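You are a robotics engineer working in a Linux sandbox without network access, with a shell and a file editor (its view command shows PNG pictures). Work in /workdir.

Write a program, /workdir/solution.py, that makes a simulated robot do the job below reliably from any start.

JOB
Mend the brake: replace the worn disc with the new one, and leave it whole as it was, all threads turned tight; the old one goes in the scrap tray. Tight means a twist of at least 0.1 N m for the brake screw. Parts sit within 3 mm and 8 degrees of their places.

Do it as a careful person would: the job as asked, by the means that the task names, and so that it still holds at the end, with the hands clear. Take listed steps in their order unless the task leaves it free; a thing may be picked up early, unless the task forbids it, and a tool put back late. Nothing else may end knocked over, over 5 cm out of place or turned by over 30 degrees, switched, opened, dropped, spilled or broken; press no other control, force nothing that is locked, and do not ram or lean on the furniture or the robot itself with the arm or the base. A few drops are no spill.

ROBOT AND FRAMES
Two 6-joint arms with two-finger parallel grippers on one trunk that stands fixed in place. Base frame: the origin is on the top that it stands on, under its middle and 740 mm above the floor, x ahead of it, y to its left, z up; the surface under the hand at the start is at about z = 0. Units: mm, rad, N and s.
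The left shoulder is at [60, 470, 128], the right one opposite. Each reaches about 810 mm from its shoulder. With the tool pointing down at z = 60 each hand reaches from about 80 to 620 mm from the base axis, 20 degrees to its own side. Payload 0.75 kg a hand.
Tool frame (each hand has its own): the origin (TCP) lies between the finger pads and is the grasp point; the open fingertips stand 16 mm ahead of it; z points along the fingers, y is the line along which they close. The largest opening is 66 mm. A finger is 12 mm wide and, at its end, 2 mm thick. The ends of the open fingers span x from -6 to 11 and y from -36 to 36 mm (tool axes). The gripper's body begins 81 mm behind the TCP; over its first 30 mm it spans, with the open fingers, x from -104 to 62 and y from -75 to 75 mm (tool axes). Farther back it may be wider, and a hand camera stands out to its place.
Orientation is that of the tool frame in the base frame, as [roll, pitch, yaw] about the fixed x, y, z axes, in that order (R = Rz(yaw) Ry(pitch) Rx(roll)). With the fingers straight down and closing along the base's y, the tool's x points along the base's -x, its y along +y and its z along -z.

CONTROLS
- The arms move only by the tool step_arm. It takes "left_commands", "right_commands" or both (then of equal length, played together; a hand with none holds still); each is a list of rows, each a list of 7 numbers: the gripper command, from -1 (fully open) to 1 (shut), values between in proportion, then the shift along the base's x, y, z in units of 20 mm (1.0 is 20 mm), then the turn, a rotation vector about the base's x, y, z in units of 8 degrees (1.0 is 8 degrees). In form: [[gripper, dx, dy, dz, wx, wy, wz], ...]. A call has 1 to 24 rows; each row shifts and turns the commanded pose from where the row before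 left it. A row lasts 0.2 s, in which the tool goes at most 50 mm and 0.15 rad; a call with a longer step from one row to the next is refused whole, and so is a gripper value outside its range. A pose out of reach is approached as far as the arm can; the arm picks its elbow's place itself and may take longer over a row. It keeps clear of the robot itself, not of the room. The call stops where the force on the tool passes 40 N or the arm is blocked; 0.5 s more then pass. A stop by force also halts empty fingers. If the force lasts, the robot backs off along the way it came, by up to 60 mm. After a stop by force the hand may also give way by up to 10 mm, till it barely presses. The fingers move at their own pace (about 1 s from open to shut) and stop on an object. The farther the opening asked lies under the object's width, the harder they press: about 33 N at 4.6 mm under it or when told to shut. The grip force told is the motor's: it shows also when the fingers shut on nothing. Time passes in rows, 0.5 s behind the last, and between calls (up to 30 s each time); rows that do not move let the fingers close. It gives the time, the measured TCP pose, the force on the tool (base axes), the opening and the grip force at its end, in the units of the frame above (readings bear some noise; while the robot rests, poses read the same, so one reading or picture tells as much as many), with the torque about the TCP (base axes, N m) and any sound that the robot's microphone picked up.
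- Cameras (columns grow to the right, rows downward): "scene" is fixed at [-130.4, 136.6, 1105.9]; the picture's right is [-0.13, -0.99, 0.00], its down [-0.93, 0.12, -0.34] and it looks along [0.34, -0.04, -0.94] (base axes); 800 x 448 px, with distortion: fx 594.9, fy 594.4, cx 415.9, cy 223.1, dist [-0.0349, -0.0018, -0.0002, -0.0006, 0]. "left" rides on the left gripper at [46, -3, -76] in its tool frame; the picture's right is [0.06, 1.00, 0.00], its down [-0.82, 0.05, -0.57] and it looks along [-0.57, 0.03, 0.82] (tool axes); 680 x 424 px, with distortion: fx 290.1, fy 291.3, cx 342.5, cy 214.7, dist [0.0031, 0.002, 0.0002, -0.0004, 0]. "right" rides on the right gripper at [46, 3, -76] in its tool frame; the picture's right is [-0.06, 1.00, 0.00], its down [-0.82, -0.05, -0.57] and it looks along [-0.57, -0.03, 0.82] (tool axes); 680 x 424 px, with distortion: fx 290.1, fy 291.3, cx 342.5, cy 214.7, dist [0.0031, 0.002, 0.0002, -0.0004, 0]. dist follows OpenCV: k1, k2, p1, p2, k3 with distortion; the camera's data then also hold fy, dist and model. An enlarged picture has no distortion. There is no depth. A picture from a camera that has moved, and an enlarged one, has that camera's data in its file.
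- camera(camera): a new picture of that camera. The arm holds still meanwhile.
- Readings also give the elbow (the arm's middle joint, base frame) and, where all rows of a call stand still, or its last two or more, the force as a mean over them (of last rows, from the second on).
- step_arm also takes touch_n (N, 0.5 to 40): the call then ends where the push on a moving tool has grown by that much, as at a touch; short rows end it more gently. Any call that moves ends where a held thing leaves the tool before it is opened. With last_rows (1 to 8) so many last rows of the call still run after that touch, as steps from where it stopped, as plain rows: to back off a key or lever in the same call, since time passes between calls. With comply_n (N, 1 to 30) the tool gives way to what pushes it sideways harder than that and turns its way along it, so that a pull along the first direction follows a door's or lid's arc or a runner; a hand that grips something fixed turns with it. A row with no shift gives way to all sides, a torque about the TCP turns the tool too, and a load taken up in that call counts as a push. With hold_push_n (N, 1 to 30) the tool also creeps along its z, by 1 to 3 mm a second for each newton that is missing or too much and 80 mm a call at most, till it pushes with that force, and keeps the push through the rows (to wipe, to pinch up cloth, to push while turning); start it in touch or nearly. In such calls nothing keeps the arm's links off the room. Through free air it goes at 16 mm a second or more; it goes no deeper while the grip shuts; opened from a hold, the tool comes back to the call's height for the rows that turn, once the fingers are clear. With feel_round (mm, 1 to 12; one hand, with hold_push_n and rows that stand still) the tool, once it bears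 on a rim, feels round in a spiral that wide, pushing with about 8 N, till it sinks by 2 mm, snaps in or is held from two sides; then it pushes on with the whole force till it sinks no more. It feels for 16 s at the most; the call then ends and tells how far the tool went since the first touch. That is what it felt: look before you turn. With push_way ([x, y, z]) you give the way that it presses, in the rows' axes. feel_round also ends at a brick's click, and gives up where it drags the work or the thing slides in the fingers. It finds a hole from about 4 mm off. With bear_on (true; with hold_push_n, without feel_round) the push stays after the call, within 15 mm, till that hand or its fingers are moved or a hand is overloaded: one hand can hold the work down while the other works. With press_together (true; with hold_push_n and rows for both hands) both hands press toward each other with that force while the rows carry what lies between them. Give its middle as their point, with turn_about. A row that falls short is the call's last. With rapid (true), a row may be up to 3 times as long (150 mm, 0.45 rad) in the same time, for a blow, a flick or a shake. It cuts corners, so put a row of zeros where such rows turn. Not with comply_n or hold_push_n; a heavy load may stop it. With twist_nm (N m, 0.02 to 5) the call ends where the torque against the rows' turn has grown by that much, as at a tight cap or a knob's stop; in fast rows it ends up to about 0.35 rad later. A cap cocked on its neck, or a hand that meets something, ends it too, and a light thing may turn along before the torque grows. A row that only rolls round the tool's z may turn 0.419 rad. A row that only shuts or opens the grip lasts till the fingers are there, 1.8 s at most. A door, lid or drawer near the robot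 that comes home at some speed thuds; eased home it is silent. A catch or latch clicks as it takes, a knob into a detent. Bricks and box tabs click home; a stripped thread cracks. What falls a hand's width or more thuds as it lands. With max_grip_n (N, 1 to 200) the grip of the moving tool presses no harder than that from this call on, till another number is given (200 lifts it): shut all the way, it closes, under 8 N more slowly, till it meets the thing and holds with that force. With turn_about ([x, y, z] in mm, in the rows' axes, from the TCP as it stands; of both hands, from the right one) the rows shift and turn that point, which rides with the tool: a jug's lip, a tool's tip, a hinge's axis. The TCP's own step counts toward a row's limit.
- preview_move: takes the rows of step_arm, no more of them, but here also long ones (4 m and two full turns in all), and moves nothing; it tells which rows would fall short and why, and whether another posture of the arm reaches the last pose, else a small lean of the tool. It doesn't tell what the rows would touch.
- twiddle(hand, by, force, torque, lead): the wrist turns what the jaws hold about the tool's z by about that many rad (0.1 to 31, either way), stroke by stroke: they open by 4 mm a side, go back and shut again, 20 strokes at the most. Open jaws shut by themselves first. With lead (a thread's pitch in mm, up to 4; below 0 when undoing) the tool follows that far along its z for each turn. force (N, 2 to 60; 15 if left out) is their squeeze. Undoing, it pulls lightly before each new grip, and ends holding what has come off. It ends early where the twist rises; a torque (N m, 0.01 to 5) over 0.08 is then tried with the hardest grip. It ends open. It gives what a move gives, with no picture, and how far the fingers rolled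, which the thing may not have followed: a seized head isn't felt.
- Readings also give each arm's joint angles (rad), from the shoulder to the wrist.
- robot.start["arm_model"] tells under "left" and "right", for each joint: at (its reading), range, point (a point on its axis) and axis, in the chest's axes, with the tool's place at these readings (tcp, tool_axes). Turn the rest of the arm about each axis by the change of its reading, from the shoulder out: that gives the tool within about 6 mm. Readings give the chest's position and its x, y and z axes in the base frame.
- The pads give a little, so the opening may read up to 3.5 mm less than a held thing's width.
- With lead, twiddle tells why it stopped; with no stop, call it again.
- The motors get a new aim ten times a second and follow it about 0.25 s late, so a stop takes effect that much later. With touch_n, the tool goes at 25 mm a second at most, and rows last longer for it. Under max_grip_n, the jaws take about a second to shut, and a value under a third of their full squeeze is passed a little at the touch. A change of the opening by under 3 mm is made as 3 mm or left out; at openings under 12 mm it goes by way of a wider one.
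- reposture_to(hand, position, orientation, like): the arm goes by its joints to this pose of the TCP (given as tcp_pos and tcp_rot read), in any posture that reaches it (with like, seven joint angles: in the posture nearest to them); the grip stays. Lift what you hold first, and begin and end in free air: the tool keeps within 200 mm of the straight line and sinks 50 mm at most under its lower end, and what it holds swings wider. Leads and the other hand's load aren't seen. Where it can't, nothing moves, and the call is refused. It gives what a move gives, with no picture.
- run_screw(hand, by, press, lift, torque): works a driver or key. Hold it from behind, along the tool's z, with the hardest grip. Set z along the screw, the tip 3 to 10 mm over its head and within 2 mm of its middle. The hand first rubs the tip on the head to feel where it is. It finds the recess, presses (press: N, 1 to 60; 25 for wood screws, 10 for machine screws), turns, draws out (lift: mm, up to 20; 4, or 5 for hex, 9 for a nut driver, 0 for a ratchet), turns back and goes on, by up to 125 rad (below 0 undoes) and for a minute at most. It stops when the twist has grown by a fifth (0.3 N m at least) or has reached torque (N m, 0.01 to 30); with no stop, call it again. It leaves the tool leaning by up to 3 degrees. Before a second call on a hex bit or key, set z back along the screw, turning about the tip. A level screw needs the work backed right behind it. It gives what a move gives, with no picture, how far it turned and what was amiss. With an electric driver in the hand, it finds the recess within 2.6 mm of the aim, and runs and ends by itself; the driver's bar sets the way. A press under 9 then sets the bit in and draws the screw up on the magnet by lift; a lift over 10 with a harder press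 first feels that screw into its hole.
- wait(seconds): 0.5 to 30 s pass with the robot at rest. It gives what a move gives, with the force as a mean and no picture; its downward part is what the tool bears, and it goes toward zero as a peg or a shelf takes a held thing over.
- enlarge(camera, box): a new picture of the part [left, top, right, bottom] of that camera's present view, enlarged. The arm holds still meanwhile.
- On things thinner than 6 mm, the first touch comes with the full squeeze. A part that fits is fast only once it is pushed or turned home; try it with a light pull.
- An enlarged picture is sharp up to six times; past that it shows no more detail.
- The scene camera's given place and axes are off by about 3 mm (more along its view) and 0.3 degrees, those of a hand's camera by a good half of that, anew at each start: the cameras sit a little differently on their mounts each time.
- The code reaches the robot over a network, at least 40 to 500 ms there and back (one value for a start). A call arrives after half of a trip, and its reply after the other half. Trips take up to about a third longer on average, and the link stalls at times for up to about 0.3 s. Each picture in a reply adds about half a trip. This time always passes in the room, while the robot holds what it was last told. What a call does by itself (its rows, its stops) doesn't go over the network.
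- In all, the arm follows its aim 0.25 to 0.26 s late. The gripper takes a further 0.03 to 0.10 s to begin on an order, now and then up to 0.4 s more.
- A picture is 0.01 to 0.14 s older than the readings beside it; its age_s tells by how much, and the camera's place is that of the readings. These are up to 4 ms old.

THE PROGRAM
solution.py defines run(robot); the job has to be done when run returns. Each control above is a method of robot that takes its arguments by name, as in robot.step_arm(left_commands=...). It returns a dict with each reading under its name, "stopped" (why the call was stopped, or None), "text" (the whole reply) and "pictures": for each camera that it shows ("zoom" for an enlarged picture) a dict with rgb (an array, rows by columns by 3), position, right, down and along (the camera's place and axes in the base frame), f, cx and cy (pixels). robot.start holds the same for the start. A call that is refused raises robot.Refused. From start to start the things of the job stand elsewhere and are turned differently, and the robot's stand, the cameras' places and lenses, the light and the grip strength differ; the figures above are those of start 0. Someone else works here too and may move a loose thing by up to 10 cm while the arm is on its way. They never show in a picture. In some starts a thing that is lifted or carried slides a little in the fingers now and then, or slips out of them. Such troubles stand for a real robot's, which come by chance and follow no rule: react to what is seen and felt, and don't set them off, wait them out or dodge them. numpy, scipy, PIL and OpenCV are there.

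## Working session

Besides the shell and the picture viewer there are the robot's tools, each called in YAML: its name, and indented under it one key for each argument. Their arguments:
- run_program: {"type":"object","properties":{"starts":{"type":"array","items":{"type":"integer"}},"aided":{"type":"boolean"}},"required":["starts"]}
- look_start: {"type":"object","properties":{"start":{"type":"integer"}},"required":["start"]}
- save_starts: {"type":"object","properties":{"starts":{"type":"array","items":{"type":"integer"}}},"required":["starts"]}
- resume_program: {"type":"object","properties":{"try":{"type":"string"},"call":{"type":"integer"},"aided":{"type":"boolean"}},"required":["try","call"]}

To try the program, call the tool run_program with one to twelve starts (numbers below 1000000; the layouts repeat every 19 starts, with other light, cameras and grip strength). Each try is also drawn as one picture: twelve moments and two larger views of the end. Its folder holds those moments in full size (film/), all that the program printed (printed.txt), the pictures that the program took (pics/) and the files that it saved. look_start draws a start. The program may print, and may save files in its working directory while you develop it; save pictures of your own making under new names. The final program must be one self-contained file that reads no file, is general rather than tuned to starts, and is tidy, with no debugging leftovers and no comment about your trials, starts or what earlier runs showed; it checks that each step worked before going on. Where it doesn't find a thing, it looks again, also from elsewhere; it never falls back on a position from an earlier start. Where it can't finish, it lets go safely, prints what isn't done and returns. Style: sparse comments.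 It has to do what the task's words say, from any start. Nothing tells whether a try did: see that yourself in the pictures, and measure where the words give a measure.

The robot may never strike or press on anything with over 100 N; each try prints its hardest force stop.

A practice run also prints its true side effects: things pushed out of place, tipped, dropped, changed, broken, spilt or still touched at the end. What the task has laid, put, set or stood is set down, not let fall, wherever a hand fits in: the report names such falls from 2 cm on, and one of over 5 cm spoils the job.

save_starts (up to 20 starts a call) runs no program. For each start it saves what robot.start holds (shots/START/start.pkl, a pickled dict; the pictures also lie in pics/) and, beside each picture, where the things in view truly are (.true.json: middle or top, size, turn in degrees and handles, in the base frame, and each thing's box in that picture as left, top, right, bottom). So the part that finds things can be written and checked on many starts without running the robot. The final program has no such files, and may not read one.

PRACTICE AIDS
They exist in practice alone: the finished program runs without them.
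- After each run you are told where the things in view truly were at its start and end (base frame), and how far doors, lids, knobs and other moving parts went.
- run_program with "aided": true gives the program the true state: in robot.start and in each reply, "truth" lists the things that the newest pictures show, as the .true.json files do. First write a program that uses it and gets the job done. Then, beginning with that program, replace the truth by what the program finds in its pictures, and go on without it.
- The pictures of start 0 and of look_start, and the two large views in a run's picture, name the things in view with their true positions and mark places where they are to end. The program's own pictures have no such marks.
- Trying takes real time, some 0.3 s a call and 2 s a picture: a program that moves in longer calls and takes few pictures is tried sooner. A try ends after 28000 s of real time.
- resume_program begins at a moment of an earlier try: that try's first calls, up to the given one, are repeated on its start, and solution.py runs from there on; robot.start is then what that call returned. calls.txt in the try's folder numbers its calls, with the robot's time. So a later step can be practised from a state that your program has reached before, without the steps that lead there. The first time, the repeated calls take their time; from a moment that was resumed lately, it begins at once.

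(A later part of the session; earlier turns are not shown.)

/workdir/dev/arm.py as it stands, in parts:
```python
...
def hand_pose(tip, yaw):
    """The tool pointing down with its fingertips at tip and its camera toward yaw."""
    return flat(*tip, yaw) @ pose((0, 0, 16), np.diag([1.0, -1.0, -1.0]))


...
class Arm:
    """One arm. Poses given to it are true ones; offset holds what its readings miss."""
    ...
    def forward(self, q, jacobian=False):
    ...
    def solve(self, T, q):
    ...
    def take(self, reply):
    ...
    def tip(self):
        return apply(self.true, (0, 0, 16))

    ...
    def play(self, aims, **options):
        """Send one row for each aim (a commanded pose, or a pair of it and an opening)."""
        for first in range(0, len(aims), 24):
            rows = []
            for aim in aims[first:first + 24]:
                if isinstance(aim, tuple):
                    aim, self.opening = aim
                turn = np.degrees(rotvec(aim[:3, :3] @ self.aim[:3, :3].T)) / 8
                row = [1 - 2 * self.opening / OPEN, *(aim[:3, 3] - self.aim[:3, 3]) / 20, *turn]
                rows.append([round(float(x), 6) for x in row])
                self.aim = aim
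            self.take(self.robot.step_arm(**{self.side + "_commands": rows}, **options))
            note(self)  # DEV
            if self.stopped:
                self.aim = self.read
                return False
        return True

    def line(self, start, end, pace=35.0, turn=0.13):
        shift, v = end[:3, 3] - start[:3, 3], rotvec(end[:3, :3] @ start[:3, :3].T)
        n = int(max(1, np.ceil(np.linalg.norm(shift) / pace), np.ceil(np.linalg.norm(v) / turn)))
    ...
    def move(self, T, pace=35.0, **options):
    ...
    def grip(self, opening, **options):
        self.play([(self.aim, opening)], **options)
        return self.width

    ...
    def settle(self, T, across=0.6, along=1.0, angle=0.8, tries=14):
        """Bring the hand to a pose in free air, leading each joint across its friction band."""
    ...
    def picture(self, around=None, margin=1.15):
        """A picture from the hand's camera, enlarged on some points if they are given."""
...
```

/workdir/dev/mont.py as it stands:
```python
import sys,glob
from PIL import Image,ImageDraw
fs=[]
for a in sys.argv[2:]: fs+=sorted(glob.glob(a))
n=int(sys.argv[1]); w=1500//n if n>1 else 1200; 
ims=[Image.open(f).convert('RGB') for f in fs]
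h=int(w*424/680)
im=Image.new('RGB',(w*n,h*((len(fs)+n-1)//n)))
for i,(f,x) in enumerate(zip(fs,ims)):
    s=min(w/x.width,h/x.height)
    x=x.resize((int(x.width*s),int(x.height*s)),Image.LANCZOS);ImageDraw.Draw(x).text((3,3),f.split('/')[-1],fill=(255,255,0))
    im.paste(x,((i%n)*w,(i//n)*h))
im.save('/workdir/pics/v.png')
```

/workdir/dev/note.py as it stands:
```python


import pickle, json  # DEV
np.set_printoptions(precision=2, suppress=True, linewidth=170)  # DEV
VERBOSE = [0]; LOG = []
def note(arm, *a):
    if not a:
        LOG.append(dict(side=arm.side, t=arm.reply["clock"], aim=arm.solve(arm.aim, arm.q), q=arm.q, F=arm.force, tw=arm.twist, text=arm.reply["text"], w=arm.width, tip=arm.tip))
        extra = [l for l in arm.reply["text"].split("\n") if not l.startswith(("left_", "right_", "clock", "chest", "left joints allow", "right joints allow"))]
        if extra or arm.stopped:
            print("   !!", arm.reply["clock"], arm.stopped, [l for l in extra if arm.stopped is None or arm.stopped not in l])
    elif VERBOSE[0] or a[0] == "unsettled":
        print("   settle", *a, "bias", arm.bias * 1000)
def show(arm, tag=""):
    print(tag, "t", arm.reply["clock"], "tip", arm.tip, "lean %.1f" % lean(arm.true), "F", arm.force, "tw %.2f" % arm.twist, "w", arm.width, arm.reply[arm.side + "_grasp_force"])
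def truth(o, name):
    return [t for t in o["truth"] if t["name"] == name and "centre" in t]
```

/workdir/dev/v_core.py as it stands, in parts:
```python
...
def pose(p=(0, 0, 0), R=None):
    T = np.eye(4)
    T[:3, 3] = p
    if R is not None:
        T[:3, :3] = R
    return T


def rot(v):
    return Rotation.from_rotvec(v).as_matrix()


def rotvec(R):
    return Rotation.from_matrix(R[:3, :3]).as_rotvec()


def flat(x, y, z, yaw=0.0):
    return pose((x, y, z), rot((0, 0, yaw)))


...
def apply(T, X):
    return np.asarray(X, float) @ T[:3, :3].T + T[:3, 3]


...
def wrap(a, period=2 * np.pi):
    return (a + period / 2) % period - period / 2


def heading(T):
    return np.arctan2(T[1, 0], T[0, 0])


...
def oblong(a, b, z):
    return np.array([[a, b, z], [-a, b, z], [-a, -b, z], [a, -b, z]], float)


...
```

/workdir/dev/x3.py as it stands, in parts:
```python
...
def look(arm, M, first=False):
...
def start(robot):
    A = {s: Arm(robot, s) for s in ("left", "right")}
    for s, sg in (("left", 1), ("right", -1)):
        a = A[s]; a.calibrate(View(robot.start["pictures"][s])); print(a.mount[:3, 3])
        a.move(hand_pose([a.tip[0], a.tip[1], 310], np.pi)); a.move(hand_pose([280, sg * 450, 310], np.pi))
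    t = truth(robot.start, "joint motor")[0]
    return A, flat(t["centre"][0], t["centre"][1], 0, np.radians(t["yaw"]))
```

```bash
cd /workdir; sed 's/right hand would fall short: //; s/no clear posture reaches the last pose from here//' $(ls -d runs/*/ | tail -1)log.txt | cut -c1-170
```

```text
0 100 -60 row 2, 3 (row 2: joint 6 at its end (1 is at the shoulder); short by 280.0 mm and 1.85 rad; )
0 100 -30 row 2, 3 (row 2: joint 6 at its end (1 is at the shoulder); short by 244.0 mm and 1.414 rad; )
0 100 0 row 2, 3 (row 2: joint 6 at its end (1 is at the shoulder); short by 196.0 mm and 0.977 rad; )
0 100 30 row 2, 3 (row 2: joint 6 at its end (1 is at the shoulder); short by 131.0 mm and 0.541 rad; )
0 100 60 row 2, 3 (row 2: joint 6 at its end (1 is at the shoulder); short by 39.0 mm and 0.14 rad; )
0 100 90 row 3 (row 3: the arm would meet the robot's body; short by 155.0 mm and 0.0 rad; )
0 100 120 row 3 (row 3: the arm would meet the robot's body; short by 154.0 mm and 0.0 rad; )
0 100 150 row 3 (row 3: the arm would meet the robot's body; short by 154.0 mm and 0.0 rad; )
0 100 180 row 3 (row 3: the arm would meet the robot's body; short by 153.0 mm and 0.0 rad; )
0 100 210 row 3 (row 3: the arm would meet the robot's body; short by 150.0 mm and 0.0 rad; )
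0 100 240 row 3 (row 3: the arm would meet the robot's body; short by 149.0 mm and 0.0 rad; )
0 10 -60 row 2, 3 (row 2: joint 6 at its end (1 is at the shoulder); short by 314.0 mm and 1.85 rad; )
0 10 -30 row 2, 3 (row 2: joint 6 at its end (1 is at the shoulder); short by 273.0 mm and 1.414 rad; )
0 10 0 row 2, 3 (row 2: joint 6 at its end (1 is at the shoulder); short by 220.0 mm and 0.977 rad; )
0 10 30 row 2, 3 (row 2: joint 6 at its end (1 is at the shoulder); short by 148.0 mm and 0.541 rad; )
0 10 60 row 2, 3 (row 2: joint 6 at its end (1 is at the shoulder); short by 44.0 mm and 0.14 rad; )
0 10 90 row 3 (row 3: the arm would meet the robot's body; short by 155.0 mm and 0.0 rad; )
0 10 120 row 3 (row 3: the arm would meet the robot's body; short by 155.0 mm and 0.0 rad; )
0 10 150 row 3 (row 3: the arm would meet the robot's body; short by 155.0 mm and 0.0 rad; )
0 10 180 row 3 (row 3: the arm would meet the robot's body; short by 153.0 mm and 0.0 rad; )
0 10 210 row 3 (row 3: the arm would meet the robot's body; short by 151.0 mm and 0.0 rad; )
0 10 240 row 3 (row 3: the arm would meet the robot's body; short by 149.0 mm and 0.0 rad; )
0 180 -60 row 2, 3 (row 2: joint 6 at its end (1 is at the shoulder); short by 266.0 mm and 1.85 rad; )
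0 180 -30 row 2, 3 (row 2: joint 6 at its end (1 is at the shoulder); short by 232.0 mm and 1.414 rad; )
0 180 0 row 2, 3 (row 2: joint 6 at its end (1 is at the shoulder); short by 186.0 mm and 0.977 rad; )
0 180 30 row 2, 3 (row 2: joint 6 at its end (1 is at the shoulder); short by 125.0 mm and 0.541 rad; )
0 180 60 row 2, 3 (row 2: joint 6 at its end (1 is at the shoulder); short by 37.0 mm and 0.14 rad; )
0 180 90 row 3 (row 3: the arm would meet the robot's body; short by 155.0 mm and 0.0 rad; )
0 180 120 row 3 (row 3: the arm would meet the robot's body; short by 154.0 mm and 0.0 rad; )
0 180 150 row 3 (row 3: the arm would meet the robot's body; short by 154.0 mm and 0.0 rad; )
0 180 180 row 3 (row 3: the arm would meet the robot's body; short by 153.0 mm and 0.0 rad; )
0 180 210 row 3 (row 3: the arm would meet the robot's body; short by 150.0 mm and 0.0 rad; )
0 180 240 row 3 (row 3: the arm would meet the robot's body; short by 149.0 mm and 0.0 rad; )
-45 10 -60 row 2, 3 (row 2: joint 6 at its end (1 is at the shoulder); short by 207.0 mm and 1.815 rad; )
-45 10 -30 row 2, 3 (row 2: joint 6 at its end (1 is at the shoulder); short by 177.0 mm and 1.361 rad; )
-45 10 0 row 2, 3 (row 2: joint 6 at its end (1 is at the shoulder); short by 138.0 mm and 0.908 rad; )
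-45 10 30 row 2, 3 (row 2: joint 6 at its end (1 is at the shoulder); short by 89.0 mm and 0.489 rad; )
-45 10 60 row 2, 3 (row 2: joint 6 at its end (1 is at the shoulder); short by 22.0 mm and 0.105 rad; )
-45 10 90 row 3 (row 3: the arm would meet the robot's body; short by 179.0 mm and 0.0 rad; )
-45 10 120 row 3 (row 3: the arm would meet the robot's body; short by 180.0 mm and 0.0 rad; )
-45 10 150 row 3 (row 3: the arm would meet the robot's body; short by 179.0 mm and 0.0 rad; )
-45 10 180 row 3 (row 3: the arm would meet the robot's body; short by 177.0 mm and 0.0 rad; )
-45 10 210 row 3 (row 3: the arm would meet the robot's body; short by 176.0 mm and 0.0 rad; )
-45 10 240 row 3 (row 3: the arm would meet the robot's body; short by 174.0 mm and 0.0 rad; )
-90 10 -60 row 2, 3 (row 2: joint 6 at its end (1 is at the shoulder); short by 312.0 mm and 1.833 rad; )
-90 10 -30 row 2, 3 (row 2: joint 6 at its end (1 is at the shoulder); short by 274.0 mm and 1.414 rad; )
-90 10 0 row 2, 3 (row 2: joint 6 at its end (1 is at the shoulder); short by 230.0 mm and 1.012 rad; )
-90 10 30 row 2, 3 (row 2: joint 6 at its end (1 is at the shoulder); short by 179.0 mm and 0.646 rad; )
-90 10 60 row 2, 3 (row 2: joint 6 at its end (1 is at the shoulder); short by 126.0 mm and 0.367 rad; )
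-90 10 90 row 2, 3 (row 2: the arm would meet the robot's body; short by 126.0 mm and 0.279 rad; )
-90 10 120 row 2, 3 (row 2: the arm would meet the robot's body; short by 128.0 mm and 0.192 rad; )
-90 10 150 row 2, 3 (row 2: the arm would meet the robot's body; short by 126.0 mm and 0.105 rad; )
-90 10 180 row 2, 3 (row 2: the arm would meet the robot's body; short by 125.0 mm and 0.0 rad; )
-90 10 210 row 2, 3 (row 2: the arm would meet the robot's body; short by 123.0 mm and 0.087 rad; )
-90 10 240 row 2, 3 (row 2: the arm would meet the robot's body; short by 121.0 mm and 0.192 rad; )
```

```bash
cd /workdir; cat > dev/x5.py <<'E'

import re
def rows_for(a, poses):
    rows, last = [], a.aim
    for T in poses:
        rows.append([-1.0, *((T[:3, 3] - last[:3, 3]) / 20), *(np.degrees(rotvec(T[:3, :3] @ last[:3, :3].T)) / 8)])
        last = T
    return [[float(x) for x in r] for r in rows]
def tilted(tip, yaw, tilt, toward):
    T = hand_pose((0, 0, 0), yaw)
    return pose(tip, rot(np.array([-np.sin(toward), np.cos(toward), 0]) * tilt)) @ T
def run(robot):
    A = {s: Arm(robot, s) for s in ("left", "right")}
    for s, sg in (("left", 1), ("right", -1)):
        a = A[s]; a.move(hand_pose([a.tip[0], a.tip[1], 310], np.pi)); a.move(hand_pose([280, sg * 450, 310], np.pi))
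    a = A["right"]; out = []
    f = open("log.txt", "w")
    for tilt in (0, 15, 30):
      for z in (10, 100, 250):
        line = []
        for y in range(-320, 161, 40):
            P = [tilted([300, y, z], np.pi, np.radians(tilt), 0), tilted([-100, y, z], np.pi, np.radians(tilt), 0)]
            r = robot.preview_move(right_commands=rows_for(a, P))["text"]
            m = re.search(r"\(row (\d): (.*?); short by ([\d.]+)", r)
            line.append("%5s" % ("ok" if not m else ("%d" % (float(m[3]) - 100) if m[1] == "2" else "r1") + ("" if "body" in m[2] else "*")))
        print(tilt, "%3d" % z, *line, file=f, flush=True)
    for p in ((150, 0, 100), (120, 0, 100), (100, 0, 100), (80, -30, 60), (12, -242, 10), (-32, -234, 10), (9, -98, 5), (60, -206, 10), (114, -255, 10)):
        print(p, robot.preview_move(right_commands=rows_for(a, [hand_pose([300, p[1], p[2]], np.pi), hand_pose(p, np.pi)]))["text"], file=f)
E
cat dev/v_core.py dev/arm.py dev/note.py dev/x5.py > solution.py
```

```text
(no output)
```

run_program:
  starts: [9]

```text
start 9: the program ran to its end; ended at 35 s after 130 calls; force stops 0; side effects: none; picture: runs/015_start9/film.png
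truly, at the start (base frame, mm): joint motor middle [171.0, -14.0, 52.0], turned -129.0 degrees; new disc middle [82.0, 196.0, 13.0], turned 149.0 degrees; pressure plate middle [171.0, -14.0, 88.0], turned -129.0 degrees; green magnet housing middle [171.0, -14.0, 102.0], turned -129.0 degrees; brake screw middle [192.0, 13.0, 96.0], turned -129.0 degrees; brake screw middle [149.0, -40.0, 96.0], turned -129.0 degrees; worn disc middle [171.0, -14.0, 80.0], turned -129.0 degrees; scrap tray top [132.0, -247.0, 4.0], turned -94.0 degrees; brake leaflet middle [446.0, -2.0, 133.0], turned -82.0 degrees; scrap tray middle [132.0, -247.0, 15.0], turned -94.0 degrees; cross screwdriver middle [224.0, 246.0, 24.0], turned -85.0 degrees; repair board middle [145.0, 239.0, 9.0], turned -85.0 degrees
truly, at the end (base frame, mm): joint motor middle [171.0, -14.0, 52.0], turned -129.0 degrees; new disc middle [82.0, 196.0, 13.0], turned 149.0 degrees; pressure plate middle [171.0, -14.0, 88.0], turned -129.0 degrees; green magnet housing middle [171.0, -14.0, 102.0], turned -129.0 degrees; brake screw middle [192.0, 13.0, 96.0], turned -129.0 degrees; brake screw middle [149.0, -40.0, 96.0], turned -129.0 degrees; worn disc middle [171.0, -14.0, 80.0], turned -129.0 degrees; scrap tray top [132.0, -247.0, 4.0], turned -94.0 degrees; cross screwdriver middle [224.0, 246.0, 24.0], turned -85.0 degrees; scrap tray middle [132.0, -247.0, 15.0], turned -94.0 degrees; repair board middle [145.0, 239.0, 9.0], turned -85.0 degrees
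```

```bash
cd /workdir; sed 's/right hand would fall short: //' $(ls -d runs/*/ | tail -1)log.txt | cut -c1-400
```

```text
0  10   159   108   117   127   136   145   154   162   172   182   192   r1*   r1*
0 100    98   108   117   127   136   145   154   164   172   181   r1*   r1*   r1*
0 250    98   108   117   127   136   145   154   164   r1*   r1*   r1*   r1*   r1*
15  10   142    52    61    70    79    89    99   108   117   127   r1*   r1*   r1*
15 100    42    52    61    70    80    89    98   108   117   r1*   r1*   r1*   r1*
15 250    42    51    61    70    80    89    98   r1*   r1*   r1*   r1*   r1*   r1*
30  10   123    -2     8    17    27    38    48    60    66   r1*   r1*   r1*   r1*
30 100   -11    -2     8    17    26    36    46    55    66   r1*   r1*   r1*   r1*
30 250   -11    -2     8    17    27    36   r1*   r1*   r1*   r1*   r1*   r1*   r1*
(150, 0, 100) row 2 (row 2: the arm would meet the robot's body; short by 22.0 mm and 0.0 rad; no clear posture reaches the last pose from here; it does with the tool turned by [-0.192, 0.192, 0.0] rad about the base axes)
(120, 0, 100) row 2 (row 2: the arm would meet the robot's body; short by 53.0 mm and 0.0 rad; no clear posture reaches the last pose from here; it does with the tool turned by [0.0, 0.524, 0.0] rad about the base axes)
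(100, 0, 100) row 2 (row 2: the arm would meet the robot's body; short by 72.0 mm and 0.0 rad; no clear posture reaches the last pose from here; it does with the tool turned by [0.0, 0.524, 0.0] rad about the base axes)
(80, -30, 60) row 2 (row 2: the arm would meet the robot's body; short by 85.0 mm and 0.0 rad; no clear posture reaches the last pose from here; it does with the tool turned by [0.0, 0.524, 0.0] rad about the base axes)
(12, -242, 10) row 2 (row 2: the arm would meet the robot's body; short by 104.0 mm and 0.0 rad; no clear posture reaches the last pose from here)
(-32, -234, 10) row 2 (row 2: the arm would meet the robot's body; short by 150.0 mm and 0.0 rad; no clear posture reaches the last pose from here)
(9, -98, 5) row 2 (row 2: the arm would meet the robot's body; short by 140.0 mm and 0.0 rad; no clear posture reaches the last pose from here)
(60, -206, 10) row 2 (row 2: the arm would meet the robot's body; short by 65.0 mm and 0.0 rad; no clear posture reaches the last pose from here; it does with the tool turned by [0.0, 0.524, 0.0] rad about the base axes)
(114, -255, 10) every row is in reach
```

```bash
cd /workdir; cat > dev/x5.py <<'E'

import re
def rows_for(a, poses):
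    rows, last = [], a.aim
    for T in poses:
        rows.append([-1.0, *((T[:3, 3] - last[:3, 3]) / 20), *(np.degrees(rotvec(T[:3, :3] @ last[:3, :3].T)) / 8)])
        last = T
    return [[float(x) for x in r] for r in rows]
def tilted(tip, yaw, tilt, toward):
    T = hand_pose((0, 0, 0), yaw)
    return pose(tip, rot(np.array([-np.sin(toward), np.cos(toward), 0]) * tilt)) @ T
def run(robot):
    A = {s: Arm(robot, s) for s in ("left", "right")}
    for s, sg in (("left", 1), ("right", -1)):
        a = A[s]; a.move(hand_pose([a.tip[0], a.tip[1], 310], np.pi)); a.move(hand_pose([280, sg * 450, 310], np.pi))
    f = open("log.txt", "w")
    for s, sg in (("left", -1), ("right", 1)):
        a = A[s]; line = []
        for y in (-240, -120, 0, 40):
            P = [hand_pose([300, sg * y, 100], np.pi), hand_pose([-100, sg * y, 100], np.pi)]
            r = robot.preview_move(**{s + "_commands": rows_for(a, P)})["text"]
            m = re.search(r"\(row (\d): (.*?); short by ([\d.]+)", r)
            line.append("%5s" % ("ok" if not m else ("%d" % (float(m[3]) - 100) if m[1] == "2" else "r1") + ("" if "body" in m[2] else "*")))
        print(s, *line, file=f, flush=True)
        P = [a.forward(np.r_[-sg * k * 0.25, a.q[1:]]) for k in range(1, 11)]
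        print("   outward", robot.preview_move(**{s + "_commands": rows_for(a, P)})["text"], file=f)
        P = [a.forward(np.r_[sg * k * 0.25, a.q[1:]]) for k in range(1, 11)]
        print("   inward", robot.preview_move(**{s + "_commands": rows_for(a, P)})["text"], file=f)
        for q1 in (1.4, 1.6, 1.8, 2.0, 2.3, 2.6):
            print("   to", q1, robot.preview_move(**{s + "_commands": rows_for(a, [a.forward(np.r_[sg * k, a.q[1:]]) for k in (0.6, 1.2, q1)])})["text"][-150:], file=f)
    print([l for l in a.reply["text"].split("\n") if "allow" in l], file=f)
E
cat dev/v_core.py dev/arm.py dev/note.py dev/x5.py > solution.py
```

```text
(no output)
```

run_program:
  starts: [0,4]

```text
start 0: the program ran to its end; ended at 18 s after 28 calls; force stops 0; side effects: none; picture: runs/016_start0/film.png
truly, at the start (base frame, mm): joint motor middle [146.0, -77.0, 52.0], turned -109.0 degrees; new disc middle [15.0, 154.0, 13.0], turned -54.0 degrees; pressure plate middle [146.0, -77.0, 88.0], turned -109.0 degrees; green magnet housing middle [146.0, -77.0, 102.0], turned -109.0 degrees; brake screw middle [156.0, -45.0, 96.0], turned -109.0 degrees; brake screw middle [135.0, -110.0, 96.0], turned -109.0 degrees; scrap tray top [114.0, -255.0, 4.0], turned -97.0 degrees; scrap tray middle [114.0, -255.0, 15.0], turned -97.0 degrees; cross screwdriver middle [205.0, 261.0, 24.0], turned -78.0 degrees; repair board middle [127.0, 245.0, 9.0], turned -78.0 degrees
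truly, at the end (base frame, mm): joint motor middle [146.0, -77.0, 52.0], turned -109.0 degrees; new disc middle [15.0, 154.0, 13.0], turned -54.0 degrees; pressure plate middle [146.0, -77.0, 88.0], turned -109.0 degrees; green magnet housing middle [146.0, -77.0, 102.0], turned -109.0 degrees; brake screw middle [156.0, -45.0, 96.0], turned -109.0 degrees; brake screw middle [135.0, -110.0, 96.0], turned -109.0 degrees; scrap tray top [114.0, -255.0, 4.0], turned -97.0 degrees; cross screwdriver middle [205.0, 261.0, 24.0], turned -78.0 degrees; scrap tray middle [114.0, -255.0, 15.0], turned -97.0 degrees; repair board middle [127.0, 245.0, 9.0], turned -78.0 degrees; green hose plug middle [106.0, 692.0, 16.0], turned 0.0 degrees

start 4: the program ran to its end; ended at 12 s after 28 calls; force stops 0; side effects: none; picture: runs/016_start4/film.png
truly, at the start (base frame, mm): joint motor middle [125.0, 18.0, 52.0], turned -95.0 degrees; new disc middle [-32.0, 234.0, 13.0], turned 162.0 degrees; pressure plate middle [125.0, 18.0, 88.0], turned -95.0 degrees; green magnet housing middle [125.0, 18.0, 102.0], turned -95.0 degrees; brake screw middle [128.0, 52.0, 96.0], turned -95.0 degrees; brake screw middle [122.0, -16.0, 96.0], turned -95.0 degrees; scrap tray top [12.0, -242.0, 4.0], turned -110.0 degrees; brake leaflet middle [379.0, 23.0, 133.0], turned -94.0 degrees; cross screwdriver middle [103.0, 225.0, 24.0], turned -102.0 degrees; scrap tray middle [12.0, -242.0, 15.0], turned -110.0 degrees; repair board middle [25.0, 242.0, 9.0], turned -102.0 degrees
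truly, at the end (base frame, mm): joint motor middle [125.0, 18.0, 52.0], turned -95.0 degrees; new disc middle [-32.0, 234.0, 13.0], turned 162.0 degrees; pressure plate middle [125.0, 18.0, 88.0], turned -95.0 degrees; green magnet housing middle [125.0, 18.0, 102.0], turned -95.0 degrees; brake screw middle [128.0, 52.0, 96.0], turned -95.0 degrees; brake screw middle [122.0, -16.0, 96.0], turned -95.0 degrees; scrap tray top [12.0, -242.0, 4.0], turned -110.0 degrees; cross screwdriver middle [103.0, 225.0, 24.0], turned -102.0 degrees
```

```bash
cd /workdir; for d in $(ls -d runs/*/ | tail -2); do echo $d; sed 's/right hand would fall short: //;s/left hand would fall short: //' ${d}log.txt | cut -c1-300; done
```

```text
runs/016_start0/
left   119   146   175   184
   outward row 6, 7, 8, 9, 10 (row 6: the arm would meet the robot's body; short by 36.0 mm and 0.157 rad; no clear posture reaches the last pose from here)
   inward row 5, 6, 7, 8, 9, 10 (row 5: the arm would meet the robot's body; short by 24.0 mm and 0.105 rad; no clear posture reaches the last pose from here)
   to 1.4 14.0 mm and 0.07 rad; no clear posture reaches the last pose from here; it does with the tool turned by [0.052, 0.524, 0.017] rad about the base axes)
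   to 1.6 14.0 mm and 0.07 rad; no clear posture reaches the last pose from here; it does with the tool turned by [0.332, 0.419, 0.017] rad about the base axes)
   to 1.8 uld fall short: row 2, 3 (row 2: the arm would meet the robot's body; short by 14.0 mm and 0.07 rad; no clear posture reaches the last pose from here)
   to 2.0 uld fall short: row 2, 3 (row 2: the arm would meet the robot's body; short by 14.0 mm and 0.07 rad; no clear posture reaches the last pose from here)
   to 2.3 uld fall short: row 2, 3 (row 2: the arm would meet the robot's body; short by 14.0 mm and 0.07 rad; no clear posture reaches the last pose from here)
   to 2.6 uld fall short: row 2, 3 (row 2: the arm would meet the robot's body; short by 14.0 mm and 0.07 rad; no clear posture reaches the last pose from here)
right   117   145   173   182
   outward row 5, 6, 7, 8, 9, 10 (row 5: the arm would meet the robot's body; short by 24.0 mm and 0.105 rad; no clear posture reaches the last pose from here)
   inward row 6, 7, 8, 9, 10 (row 6: the arm would meet the robot's body; short by 34.0 mm and 0.157 rad; no clear posture reaches the last pose from here)
   to 1.4 12.0 mm and 0.052 rad; no clear posture reaches the last pose from here; it does with the tool turned by [-0.122, 0.227, 0.0] rad about the base axes)
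   to 1.6 6.0 mm and 0.262 rad; no clear posture reaches the last pose from here; it does with the tool turned by [0.035, 0.524, 0.017] rad about the base axes)
   to 1.8 would fall short: row 3 (row 3: the arm would meet the robot's body; short by 99.0 mm and 0.454 rad; no clear posture reaches the last pose from here)
   to 2.0 ould fall short: row 3 (row 3: the arm would meet the robot's body; short by 140.0 mm and 0.663 rad; no clear posture reaches the last pose from here)
   to 2.3 ould fall short: row 3 (row 3: the arm would meet the robot's body; short by 198.0 mm and 0.942 rad; no clear posture reaches the last pose from here)
   to 2.6 ould fall short: row 3 (row 3: the arm would meet the robot's body; short by 247.0 mm and 1.204 rad; no clear posture reaches the last pose from here)
["right joints allow a turn about the tool's z of: [2.967, -3.142]"]
runs/016_start4/
left   116   144   171   181
   outward row 6, 7, 8, 9, 10 (row 6: the arm would meet the robot's body; short by 31.0 mm and 0.14 rad; no clear posture reaches the last pose from here)
   inward row 5, 6, 7, 8, 9, 10 (row 5: the arm would meet the robot's body; short by 28.0 mm and 0.122 rad; no clear posture reaches the last pose from here)
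   to 1.4 9.0 mm and 0.087 rad; no clear posture reaches the last pose from here; it does with the tool turned by [0.052, 0.524, 0.035] rad about the base axes)
   to 1.6 9.0 mm and 0.087 rad; no clear posture reaches the last pose from here; it does with the tool turned by [0.332, 0.401, 0.035] rad about the base axes)
   to 1.8 ld fall short: row 2, 3 (row 2: the arm would meet the robot's body; short by 19.0 mm and 0.087 rad; no clear posture reaches the last pose from here)
   to 2.0 ld fall short: row 2, 3 (row 2: the arm would meet the robot's body; short by 19.0 mm and 0.087 rad; no clear posture reaches the last pose from here)
   to 2.3 ld fall short: row 2, 3 (row 2: the arm would meet the robot's body; short by 19.0 mm and 0.087 rad; no clear posture reaches the last pose from here)
   to 2.6 ld fall short: row 2, 3 (row 2: the arm would meet the robot's body; short by 19.0 mm and 0.087 rad; no clear posture reaches the last pose from here)
right   116   144   172   181
   outward row 5, 6, 7, 8, 9, 10 (row 5: the arm would meet the robot's body; short by 25.0 mm and 0.122 rad; no clear posture reaches the last pose from here)
   inward row 6, 7, 8, 9, 10 (row 6: the arm would meet the robot's body; short by 32.0 mm and 0.14 rad; no clear posture reaches the last pose from here)
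   to 1.4 1.0 mm and 0.052 rad; no clear posture reaches the last pose from here; it does with the tool turned by [-0.14, 0.227, 0.017] rad about the base axes)
   to 1.6 3.0 mm and 0.244 rad; no clear posture reaches the last pose from here; it does with the tool turned by [0.017, 0.524, 0.017] rad about the base axes)
   to 1.8 6.0 mm and 0.436 rad; no clear posture reaches the last pose from here; it does with the tool turned by [-0.07, 0.524, 0.017] rad about the base axes)
   to 2.0 ould fall short: row 3 (row 3: the arm would meet the robot's body; short by 137.0 mm and 0.646 rad; no clear posture reaches the last pose from here)
   to 2.3 ould fall short: row 3 (row 3: the arm would meet the robot's body; short by 193.0 mm and 0.925 rad; no clear posture reaches the last pose from here)
   to 2.6 ould fall short: row 3 (row 3: the arm would meet the robot's body; short by 244.0 mm and 1.204 rad; no clear posture reaches the last pose from here)
["right joints allow a turn about the tool's z of: [2.967, -3.142]"]
```

```bash
cd /workdir
python3 - <<'E'
s=open('dev/arm.py').read()
s=s.replace('''            if self.stopped:
                self.aim = self.read
                return False
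''','''            if self.stopped:
                self.aim = self.read
                return False
            if "out of reach" in self.reply["text"]:
                self.aim = self.forward(self.q + self.bias)
                return False
''')
open('dev/arm.py','w').write(s)
E
cat > dev/x4.py <<'E'
def run(robot):
    VERBOSE[0] = 1
    A, M = start(robot); a = A["right"]
    yaw = -1.7 + wrap(heading(M) + 1.7, np.pi)
    M = flat(M[0, 3], M[1, 3], 0, yaw)
    a.move(hand_pose([M[0, 3], M[1, 3], 180], yaw)); look(a, M, True)
    S = apply(M, [34, 0, 0])
    def at(z, turn): return hand_pose([S[0], S[1], z], yaw + np.radians(turn)) @ pose([-2, 0, 0])
    a.grip(22)
    a.move(at(120, -35)); a.settle(at(110, -35), 1, 2); look(a, M)
    a.settle(at(100.3, -35), 0.6, 0.5); show(a, "down")
    near = apply(M, oblong(15, 15, 100) + [34, 0, 0])
    a.picture(near)
    pickle.dump((a.offset, a.bias, a.mount, a.aim, M), open("state.pkl", "wb"))
    a.grip(0); show(a, "shut"); a.picture(near)
    for k in range(12):
        a.play([a.aim @ flat(0, 0, 0, -0.02 if k < 5 else -0.14)]); show(a, "turn"); print("    q6 err", (a.solve(a.aim, a.q) - a.q)[5] * 1000)
    a.picture(near)
    a.grip(16); show(a, "open"); a.picture(near)
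    a.move(at(125, 0)); a.grip(50)
    B = lambda z: hand_pose([M[0, 3], M[1, 3], z], yaw) @ pose([-2, 0, 0])
    a.move(B(125)); look(a, M); a.settle(B(101)); a.grip(0); show(a, "boss"); a.picture()
    for k in range(10):
        a.play([pose([0, 0, 4]) @ a.aim, pose([0, 0, 4]) @ a.aim]); show(a, "lift")
        if a.force[2] < -22 or a.stopped: break
    look(a, M)
    pickle.dump(LOG, open("log.pkl", "wb"))
E
cat dev/v_core.py dev/arm.py dev/note.py dev/x3.py dev/x4.py > solution.py
```

```text
(no output)
```

run_program:
  starts: [1]
  aided: true

```text
start 1: the program ran to its end; ended at 53 s after 59 calls; force stops 0; side effects: none; picture: runs/017_start1/film.png
truly, at the start (base frame, mm): joint motor middle [253.0, -59.0, 52.0], turned -100.0 degrees; new disc middle [9.0, 98.0, 10.0], turned -153.0 degrees; pressure plate middle [253.0, -59.0, 88.0], turned -100.0 degrees; green magnet housing middle [253.0, -59.0, 102.0], turned -100.0 degrees; brake screw middle [259.0, -26.0, 96.0], turned -100.0 degrees; brake screw middle [248.0, -93.0, 96.0], turned -100.0 degrees; scrap tray top [133.0, -247.0, 4.0], turned -110.0 degrees; brake leaflet middle [470.0, 19.0, 133.0], turned -83.0 degrees; cross screwdriver middle [205.0, 253.0, 24.0], turned -78.0 degrees; scrap tray middle [133.0, -247.0, 15.0], turned -110.0 degrees; repair board middle [127.0, 236.0, 9.0], turned -78.0 degrees
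truly, at the end (base frame, mm): joint motor middle [253.0, -60.0, 52.0], turned -99.0 degrees; new disc middle [9.0, 98.0, 10.0], turned -153.0 degrees; pressure plate middle [253.0, -60.0, 88.0], turned -99.0 degrees; green magnet housing middle [253.0, -60.0, 102.0], turned -99.0 degrees; brake screw middle [258.0, -26.0, 96.0], turned -99.0 degrees; brake screw middle [248.0, -93.0, 96.0], turned -49.0 degrees; scrap tray top [133.0, -247.0, 4.0], turned -110.0 degrees; brake leaflet middle [470.0, 19.0, 133.0], turned -83.0 degrees; scrap tray middle [133.0, -247.0, 15.0], turned -110.0 degrees; cross screwdriver middle [205.0, 253.0, 24.0], turned -78.0 degrees; repair board middle [127.0, 236.0, 9.0], turned -78.0 degrees; red hose plug middle [147.0, 692.0, 16.0], turned 0.0 degrees
739
turn t 25.6 tip [247.54 -91.39 100.59] lean 0.8 F [1.2 2.6 2.7] tw 0.07 w 8.9 32.7
    q6 err 1.9016621319343785
turn t 26.4 tip [247.52 -91.39 100.69] lean 0.7 F [-0.9 -0.6 -1.3] tw 0.08 w 9.1 33.1
    q6 err -3.357036928049589
turn t 27.3 tip [247.53 -91.37 100.69] lean 0.8 F [-0.9 -1.3 -0.8] tw 0.08 w 9.1 32.7
    q6 err -1.6550950279618504
turn t 28.1 tip [247.53 -91.27 100.69] lean 0.7 F [-0.9 -1.1 -0.1] tw 0.07 w 9.1 33.4
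    q6 err -6.763939556185733
turn t 28.9 tip [247.51 -91.25 100.68] lean 0.7 F [-0.1  1.5  0. ] tw 0.10 w 8.9 32.9
    q6 err -2.5013174825527855
turn t 29.7 tip [247.37 -91.26 100.66] lean 0.6 F [-0.8  0.   0.6] tw 0.06 w 8.9 32.6
    q6 err 0.12173089703017281
turn t 30.5 tip [247.26 -91.15 100.66] lean 0.5 F [-1.9  0.  -0.5] tw 0.11 w 8.9 33.2
    q6 err 0.6540511611340671
turn t 31.4 tip [247.02 -91.19 100.74] lean 0.4 F [-2.8 -2.2 -0.2] tw 0.07 w 8.9 32.8
    q6 err 5.732173227556647
turn t 32.3 tip [246.87 -91.21 100.71] lean 0.2 F [-0.8 -2.3 -0.5] tw 0.05 w 8.9 32.6
    q6 err 4.436250601823621
turn t 33.1 tip [246.65 -91.46 100.8 ] lean 0.2 F [-1.4 -0.2 -0.7] tw 0.05 w 8.9 32.7
    q6 err 5.095266390978237
turn t 33.9 tip [246.44 -91.47 100.8 ] lean 0.2 F [-1.1 -0.2  0.2] tw 0.07 w 8.9 32.7
    q6 err -0.01114821757031148
open t 35.1 tip [246.42 -93.45 101.53] lean 0.8 F [-2.22 -3.56 -1.21] tw 0.00 w 16.0 0.0
look 0.90 482 change [ 1.29 -0.14 -0.33] [ 0.84 -0.18 -0.02] [ 1.24  0.16  0.13 -2.22 -1.28  1.89]
   settle 6 [-0.11  0.53  0.24] [ 0.22 -0.57  0.12] bias [  3.52  -4.95  -8.99 -14.15 -10.1    5.98]
boss t 45.2 tip [253.61 -57.34 100.84] lean 0.7 F [-1.04 -2.1  -0.46] tw 0.07 w 37.4 33.1
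lift t 46.4 tip [253.61 -57.36 100.83] lean 0.7 F [-1.8 -3.4 -7. ] tw 0.05 w 37.4 33.0
lift t 47.4 tip [253.57 -57.35 100.91] lean 1.0 F [ -1.8  -3.5 -11.4] tw -0.03 w 37.4 33.1
lift t 48.4 tip [253.17 -58.79 101.98] lean 1.4 F [ -3.1  -4.4 -13.9] tw -0.01 w 37.4 33.0
lift t 49.5 tip [252.89 -59.58 103.98] lean 1.7 F [ -2.6  -5.3 -17.7] tw -0.02 w 37.6 33.0
lift t 50.5 tip [252.77 -59.52 106.96] lean 1.9 F [ -2.8  -4.6 -16.8] tw -0.02 w 37.4 33.0
lift t 51.5 tip [252.65 -59.78 109.13] lean 2.1 F [ -2.8  -4.9 -17.1] tw 0.02 w 37.4 32.4
   !! 52.9 stopped in row 2 (right hand): the held thing left the tool; the commanded pose is now the measured one []
lift t 52.9 tip [254.63 -58.64 121.1 ] lean 1.4 F [ 0.1 -0.4 -0.6] tw -0.02 w 0.0 26.2
look 0.90 331 change [0.22 0.19 0.28] [-0.06  0.05 -0.39] [ 1.21  0.26 -0.08 -2.19 -1.1   2.25]
```

```bash
cd /workdir; d=$(ls -d runs/*/ | tail -1); head -45 ${d}printed.txt | cut -c1-170; ls ${d}pics/*.png
```

```text
[ 47.85  -2.03 -75.27]
[ 43.94   3.82 -75.68]
first 0.8786764705882353 239 [ 1.3   0.16  0.09 -2.24 -1.35  1.83]
look 0.88 517 change [ 0.42  0.18 -0.35] [ 0.02  0.13 -0.14] [ 1.2   0.26 -0.   -2.11 -1.32  1.86]
   settle 2 [ 0.58 -0.73  1.29] [-0.36 -0.04  0.08] bias [  2.07  -0.63 -12.3   -5.09   4.39   1.67]
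look 0.80 199 change [-1.3  -0.38  0.68] [-0.93  0.13  0.06] [ 1.49  0.68 -0.75 -2.42 -0.1   2.16]
   settle 9 [0.57 0.5  0.1 ] [ 0.11  0.77 -0.03] bias [  1.46   0.   -14.22  -8.98   1.43   2.5 ]
down t 22.4 tip [247.94 -91.57 100.2 ] lean 0.8 F [-1.9 -0.2 -0.2] tw 0.09 w 22.2 0.1
shut t 23.8 tip [247.52 -91.5  100.49] lean 0.7 F [-1.07 -0.67  0.04] tw -0.05 w 9.1 33.3
turn t 24.8 tip [247.54 -91.47 100.6 ] lean 0.8 F [-0.9 -1.7  0.4] tw 0.12 w 9.1 33.3
    q6 err -3.97605457492739
turn t 25.6 tip [247.54 -91.39 100.59] lean 0.8 F [1.2 2.6 2.7] tw 0.07 w 8.9 32.7
    q6 err 1.9016621319343785
turn t 26.4 tip [247.52 -91.39 100.69] lean 0.7 F [-0.9 -0.6 -1.3] tw 0.08 w 9.1 33.1
    q6 err -3.357036928049589
turn t 27.3 tip [247.53 -91.37 100.69] lean 0.8 F [-0.9 -1.3 -0.8] tw 0.08 w 9.1 32.7
    q6 err -1.6550950279618504
turn t 28.1 tip [247.53 -91.27 100.69] lean 0.7 F [-0.9 -1.1 -0.1] tw 0.07 w 9.1 33.4
    q6 err -6.763939556185733
turn t 28.9 tip [247.51 -91.25 100.68] lean 0.7 F [-0.1  1.5  0. ] tw 0.10 w 8.9 32.9
    q6 err -2.5013174825527855
turn t 29.7 tip [247.37 -91.26 100.66] lean 0.6 F [-0.8  0.   0.6] tw 0.06 w 8.9 32.6
    q6 err 0.12173089703017281
turn t 30.5 tip [247.26 -91.15 100.66] lean 0.5 F [-1.9  0.  -0.5] tw 0.11 w 8.9 33.2
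    q6 err 0.6540511611340671
turn t 31.4 tip [247.02 -91.19 100.74] lean 0.4 F [-2.8 -2.2 -0.2] tw 0.07 w 8.9 32.8
    q6 err 5.732173227556647
turn t 32.3 tip [246.87 -91.21 100.71] lean 0.2 F [-0.8 -2.3 -0.5] tw 0.05 w 8.9 32.6
    q6 err 4.436250601823621
turn t 33.1 tip [246.65 -91.46 100.8 ] lean 0.2 F [-1.4 -0.2 -0.7] tw 0.05 w 8.9 32.7
    q6 err 5.095266390978237
turn t 33.9 tip [246.44 -91.47 100.8 ] lean 0.2 F [-1.1 -0.2  0.2] tw 0.07 w 8.9 32.7
    q6 err -0.01114821757031148
open t 35.1 tip [246.42 -93.45 101.53] lean 0.8 F [-2.22 -3.56 -1.21] tw 0.00 w 16.0 0.0
look 0.90 482 change [ 1.29 -0.14 -0.33] [ 0.84 -0.18 -0.02] [ 1.24  0.16  0.13 -2.22 -1.28  1.89]
   settle 6 [-0.11  0.53  0.24] [ 0.22 -0.57  0.12] bias [  3.52  -4.95  -8.99 -14.15 -10.1    5.98]
boss t 45.2 tip [253.61 -57.34 100.84] lean 0.7 F [-1.04 -2.1  -0.46] tw 0.07 w 37.4 33.1
lift t 46.4 tip [253.61 -57.36 100.83] lean 0.7 F [-1.8 -3.4 -7. ] tw 0.05 w 37.4 33.0
lift t 47.4 tip [253.57 -57.35 100.91] lean 1.0 F [ -1.8  -3.5 -11.4] tw -0.03 w 37.4 33.1
lift t 48.4 tip [253.17 -58.79 101.98] lean 1.4 F [ -3.1  -4.4 -13.9] tw -0.01 w 37.4 33.0
lift t 49.5 tip [252.89 -59.58 103.98] lean 1.7 F [ -2.6  -5.3 -17.7] tw -0.02 w 37.6 33.0
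lift t 50.5 tip [252.77 -59.52 106.96] lean 1.9 F [ -2.8  -4.6 -16.8] tw -0.02 w 37.4 33.0
lift t 51.5 tip [252.65 -59.78 109.13] lean 2.1 F [ -2.8  -4.9 -17.1] tw 0.02 w 37.4 32.4
   !! 52.9 stopped in row 2 (right hand): the held thing left the tool; the commanded pose is now the measured one []
lift t 52.9 tip [254.63 -58.64 121.1 ] lean 1.4 F [ 0.1 -0.4 -0.6] tw -0.02 w 0.0 26.2
runs/017_start1/pics/000_left.png
runs/017_start1/pics/000_right.png
runs/017_start1/pics/000_scene.png
runs/017_start1/pics/007_right.png
runs/017_start1/pics/008_zoom.png
runs/017_start1/pics/014_zoom.png
runs/017_start1/pics/025_zoom.png
runs/017_start1/pics/028_zoom.png
runs/017_start1/pics/042_zoom.png
runs/017_start1/pics/045_zoom.png
runs/017_start1/pics/049_zoom.png
runs/017_start1/pics/059_right.png
runs/017_start1/pics/068_zoom.png
```

```bash
cd /workdir; python3 dev/mont.py 3 runs/017_start1/pics/02[58]_zoom.png runs/017_start1/pics/04[25]_zoom.png runs/017_start1/pics/059_right.png runs/017_start1/pics/068_zoom.png
```

```text
(no output)
```

View /workdir/pics/v.png

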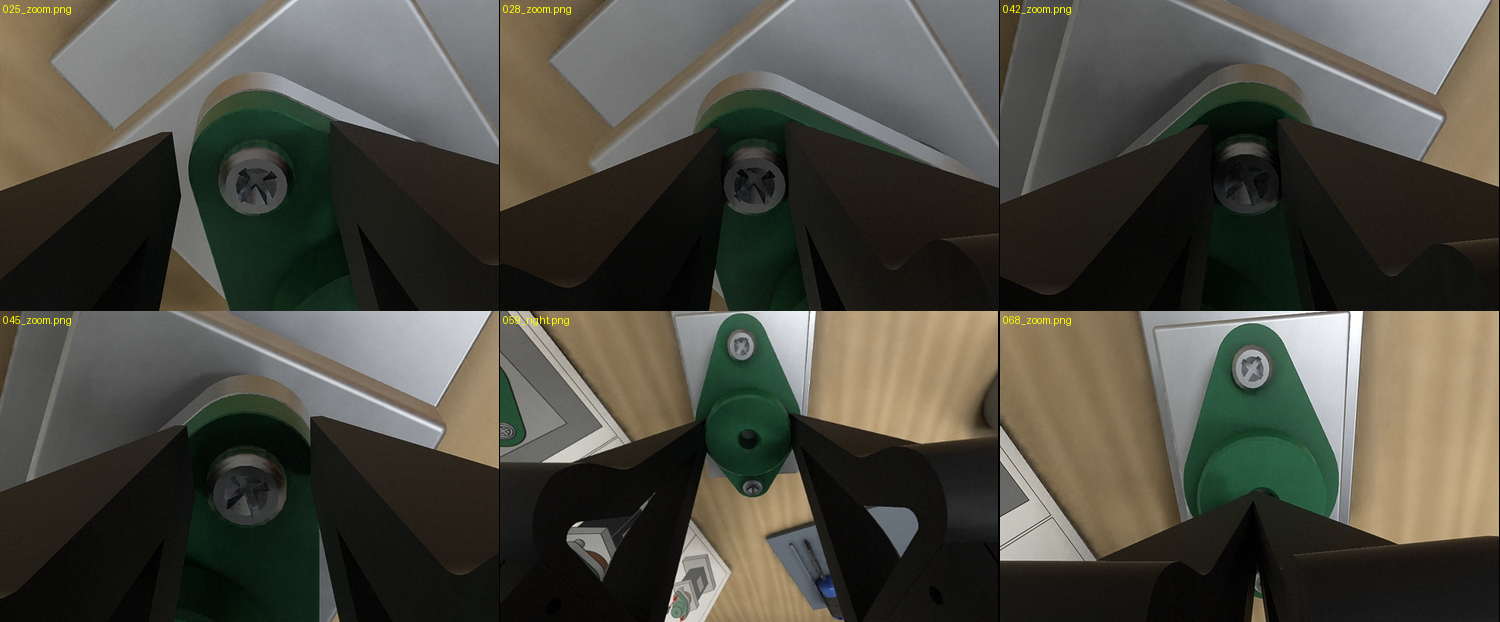

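```bash
cd /workdir; sed -n 20,30p runs/017_start1/calls.txt; cat > dev/x4.py <<'E'
def resume(robot, run, side):
    import copy
    st = pickle.load(open("/workdir/shots/%s/start.pkl" % run[1], "rb"))
    now = robot.start
    robot.start = st
    a = Arm(robot, side)
    a.take(now)
    return a
def run(robot):
    a = resume(robot, (0, 1), "right")
    a.offset, a.bias, a.mount, a.aim, M = pickle.load(open("/workdir/runs/017_start1/state.pkl", "rb"))
    a.opening = 0
    near = apply(M, oblong(15, 15, 100) + [34, 0, 0])
    def roll(d, n=1):
        a.play([a.aim @ flat(0, 0, 0, d * (k + 1)) for k in range(n)])
        tw = [a.twist]
        for i in range(2):
            a.take(robot.wait(seconds=0.5)); tw.append(a.twist)
        print("roll %.2f q6 %.3f err %.1f" % (d * n, a.q[5], (a.solve(a.aim, a.q) - a.q)[5] * 1000), np.array(tw), a.width, a.tip)
    for k in range(5): roll(-0.14)
    a.picture(near)
    for k in range(4): roll(0.14)
    a.picture(near)
    for k in range(10): roll(0.04)
    a.picture(near)
    for k in range(10): roll(-0.04)
    a.picture(near)
E
cat dev/v_core.py dev/arm.py dev/note.py dev/x3.py dev/x4.py > solution.py
```

```text
20 21.6 s step_arm
21 22.4 s step_arm
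22 22.6 s enlarge
23 23.8 s step_arm
24 23.9 s enlarge
25 24.8 s step_arm
26 25.6 s step_arm
27 26.4 s step_arm
28 27.3 s step_arm
29 28.1 s step_arm
30 28.9 s step_arm
```

resume_program:
  try: "017_start1"
  call: 24
  aided: true

```text
start 1: the program ran to its end; ended at 112 s after 91 calls; force stops 0; side effects: br screw1 is still touched; picture: runs/018_start1/film.png
truly, at the start (base frame, mm): joint motor middle [253.0, -59.0, 52.0], turned -100.0 degrees; new disc middle [9.0, 98.0, 10.0], turned -153.0 degrees; pressure plate middle [253.0, -59.0, 88.0], turned -100.0 degrees; green magnet housing middle [253.0, -59.0, 102.0], turned -100.0 degrees; brake screw middle [259.0, -26.0, 96.0], turned -100.0 degrees; brake screw middle [248.0, -93.0, 96.0], turned -100.0 degrees; scrap tray top [133.0, -247.0, 4.0], turned -110.0 degrees; brake leaflet middle [470.0, 19.0, 133.0], turned -83.0 degrees; cross screwdriver middle [205.0, 253.0, 24.0], turned -78.0 degrees; scrap tray middle [133.0, -247.0, 15.0], turned -110.0 degrees; repair board middle [127.0, 236.0, 9.0], turned -78.0 degrees
truly, at the end (base frame, mm): joint motor middle [253.0, -59.0, 52.0], turned -100.0 degrees; new disc middle [9.0, 98.0, 10.0], turned -153.0 degrees; pressure plate middle [253.0, -59.0, 88.0], turned -100.0 degrees; green magnet housing middle [253.0, -59.0, 102.0], turned -100.0 degrees; brake screw middle [248.0, -93.0, 96.0], turned -107.0 degrees; scrap tray top [133.0, -247.0, 4.0], turned -110.0 degrees; scrap tray middle [133.0, -247.0, 15.0], turned -110.0 degrees; brake leaflet middle [470.0, 19.0, 133.0], turned -83.0 degrees; repair board middle [127.0, 236.0, 9.0], turned -78.0 degrees; cross screwdriver middle [205.0, 253.0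, 24.0], turned -78.0 degrees; red hose plug middle [147.0, 692.0, 16.0], turned 0.0 degrees
roll -0.14 q6 0.154 err 4.6 [0.09 0.04 0.  ] 8.9 [247.6  -91.34 100.58]
roll -0.14 q6 0.015 err 3.9 [0.12 0.1  0.08] 8.9 [247.37 -91.27 100.66]
roll -0.14 q6 -0.119 err -2.0 [0.06 0.12 0.07] 8.9 [247.27 -91.26 100.66]
roll -0.14 q6 -0.269 err 8.3 [0.05 0.07 0.06] 8.9 [247.14 -91.28 100.74]
roll -0.14 q6 -0.406 err 5.5 [0.04 0.07 0.1 ] 8.9 [247.   -91.32 100.73]
roll 0.14 q6 -0.277 err 16.4 [-0.06 -0.07 -0.06] 8.9 [247.11 -91.43 100.73]
roll 0.14 q6 -0.132 err 11.0 [-0.05 -0.08  0.  ] 8.9 [247.22 -91.42 100.73]
roll 0.14 q6 0.007 err 11.6 [-0.07 -0.09 -0.07] 8.9 [247.34 -91.44 100.64]
roll 0.14 q6 0.145 err 13.7 [-0.19 -0.08 -0.1 ] 8.9 [247.45 -91.52 100.65]
roll 0.04 q6 0.185 err 14.2 [-0.17 -0.12 -0.09] 9.1 [247.49 -91.51 100.67]
roll 0.04 q6 0.224 err 15.5 [-0.17 -0.08 -0.07] 9.1 [247.48 -91.52 100.66]
roll 0.04 q6 0.270 err 9.5 [-0.21 -0.1  -0.09] 9.1 [247.6  -91.52 100.67]
roll 0.04 q6 0.309 err 10.1 [-0.22 -0.11 -0.1 ] 9.1 [247.63 -91.52 100.79]
roll 0.04 q6 0.345 err 14.3 [-0.17 -0.11 -0.09] 9.1 [247.71 -91.51 100.78]
roll 0.04 q6 0.391 err 8.1 [-0.22 -0.13 -0.08] 9.1 [247.84 -91.5  100.8 ]
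roll 0.04 q6 0.429 err 9.7 [-0.21 -0.14 -0.12] 9.3 [247.98 -91.48 100.72]
roll 0.04 q6 0.465 err 13.7 [-0.19 -0.12 -0.17] 8.9 [248.18 -91.32 100.72]
roll 0.04 q6 0.515 err 3.8 [-0.18 -0.11 -0.1 ] 9.1 [248.3  -91.33 100.73]
roll 0.04 q6 0.556 err 2.5 [-0.19 -0.1  -0.08] 9.1 [248.43 -91.33 100.74]
roll -0.04 q6 0.525 err -6.4 [0.1  0.04 0.06] 9.1 [248.35 -91.32 100.75]
roll -0.04 q6 0.486 err -6.9 [0.07 0.05 0.03] 8.9 [248.37 -91.3  100.76]
roll -0.04 q6 0.440 err -1.3 [ 0.08 -0.   -0.  ] 9.3 [248.11 -91.23 100.83]
roll -0.04 q6 0.408 err -9.0 [0.09 0.03 0.06] 9.1 [248.03 -91.21 100.84]
roll -0.04 q6 0.370 err -11.1 [0.09 0.09 0.04] 9.1 [247.92 -91.23 100.84]
roll -0.04 q6 0.317 err 1.6 [0.08 0.08 0.1 ] 9.1 [247.8  -91.24 100.78]
roll -0.04 q6 0.278 err 1.1 [0.18 0.13 0.12] 8.9 [247.71 -91.23 100.78]
roll -0.04 q6 0.241 err -1.8 [0.2  0.14 0.08] 8.9 [247.71 -91.25 100.68]
roll -0.04 q6 0.202 err -3.3 [0.17 0.13 0.12] 8.9 [247.62 -91.23 100.68]
roll -0.04 q6 0.164 err -5.3 [0.17 0.13 0.13] 8.9 [247.61 -91.15 100.68]
```

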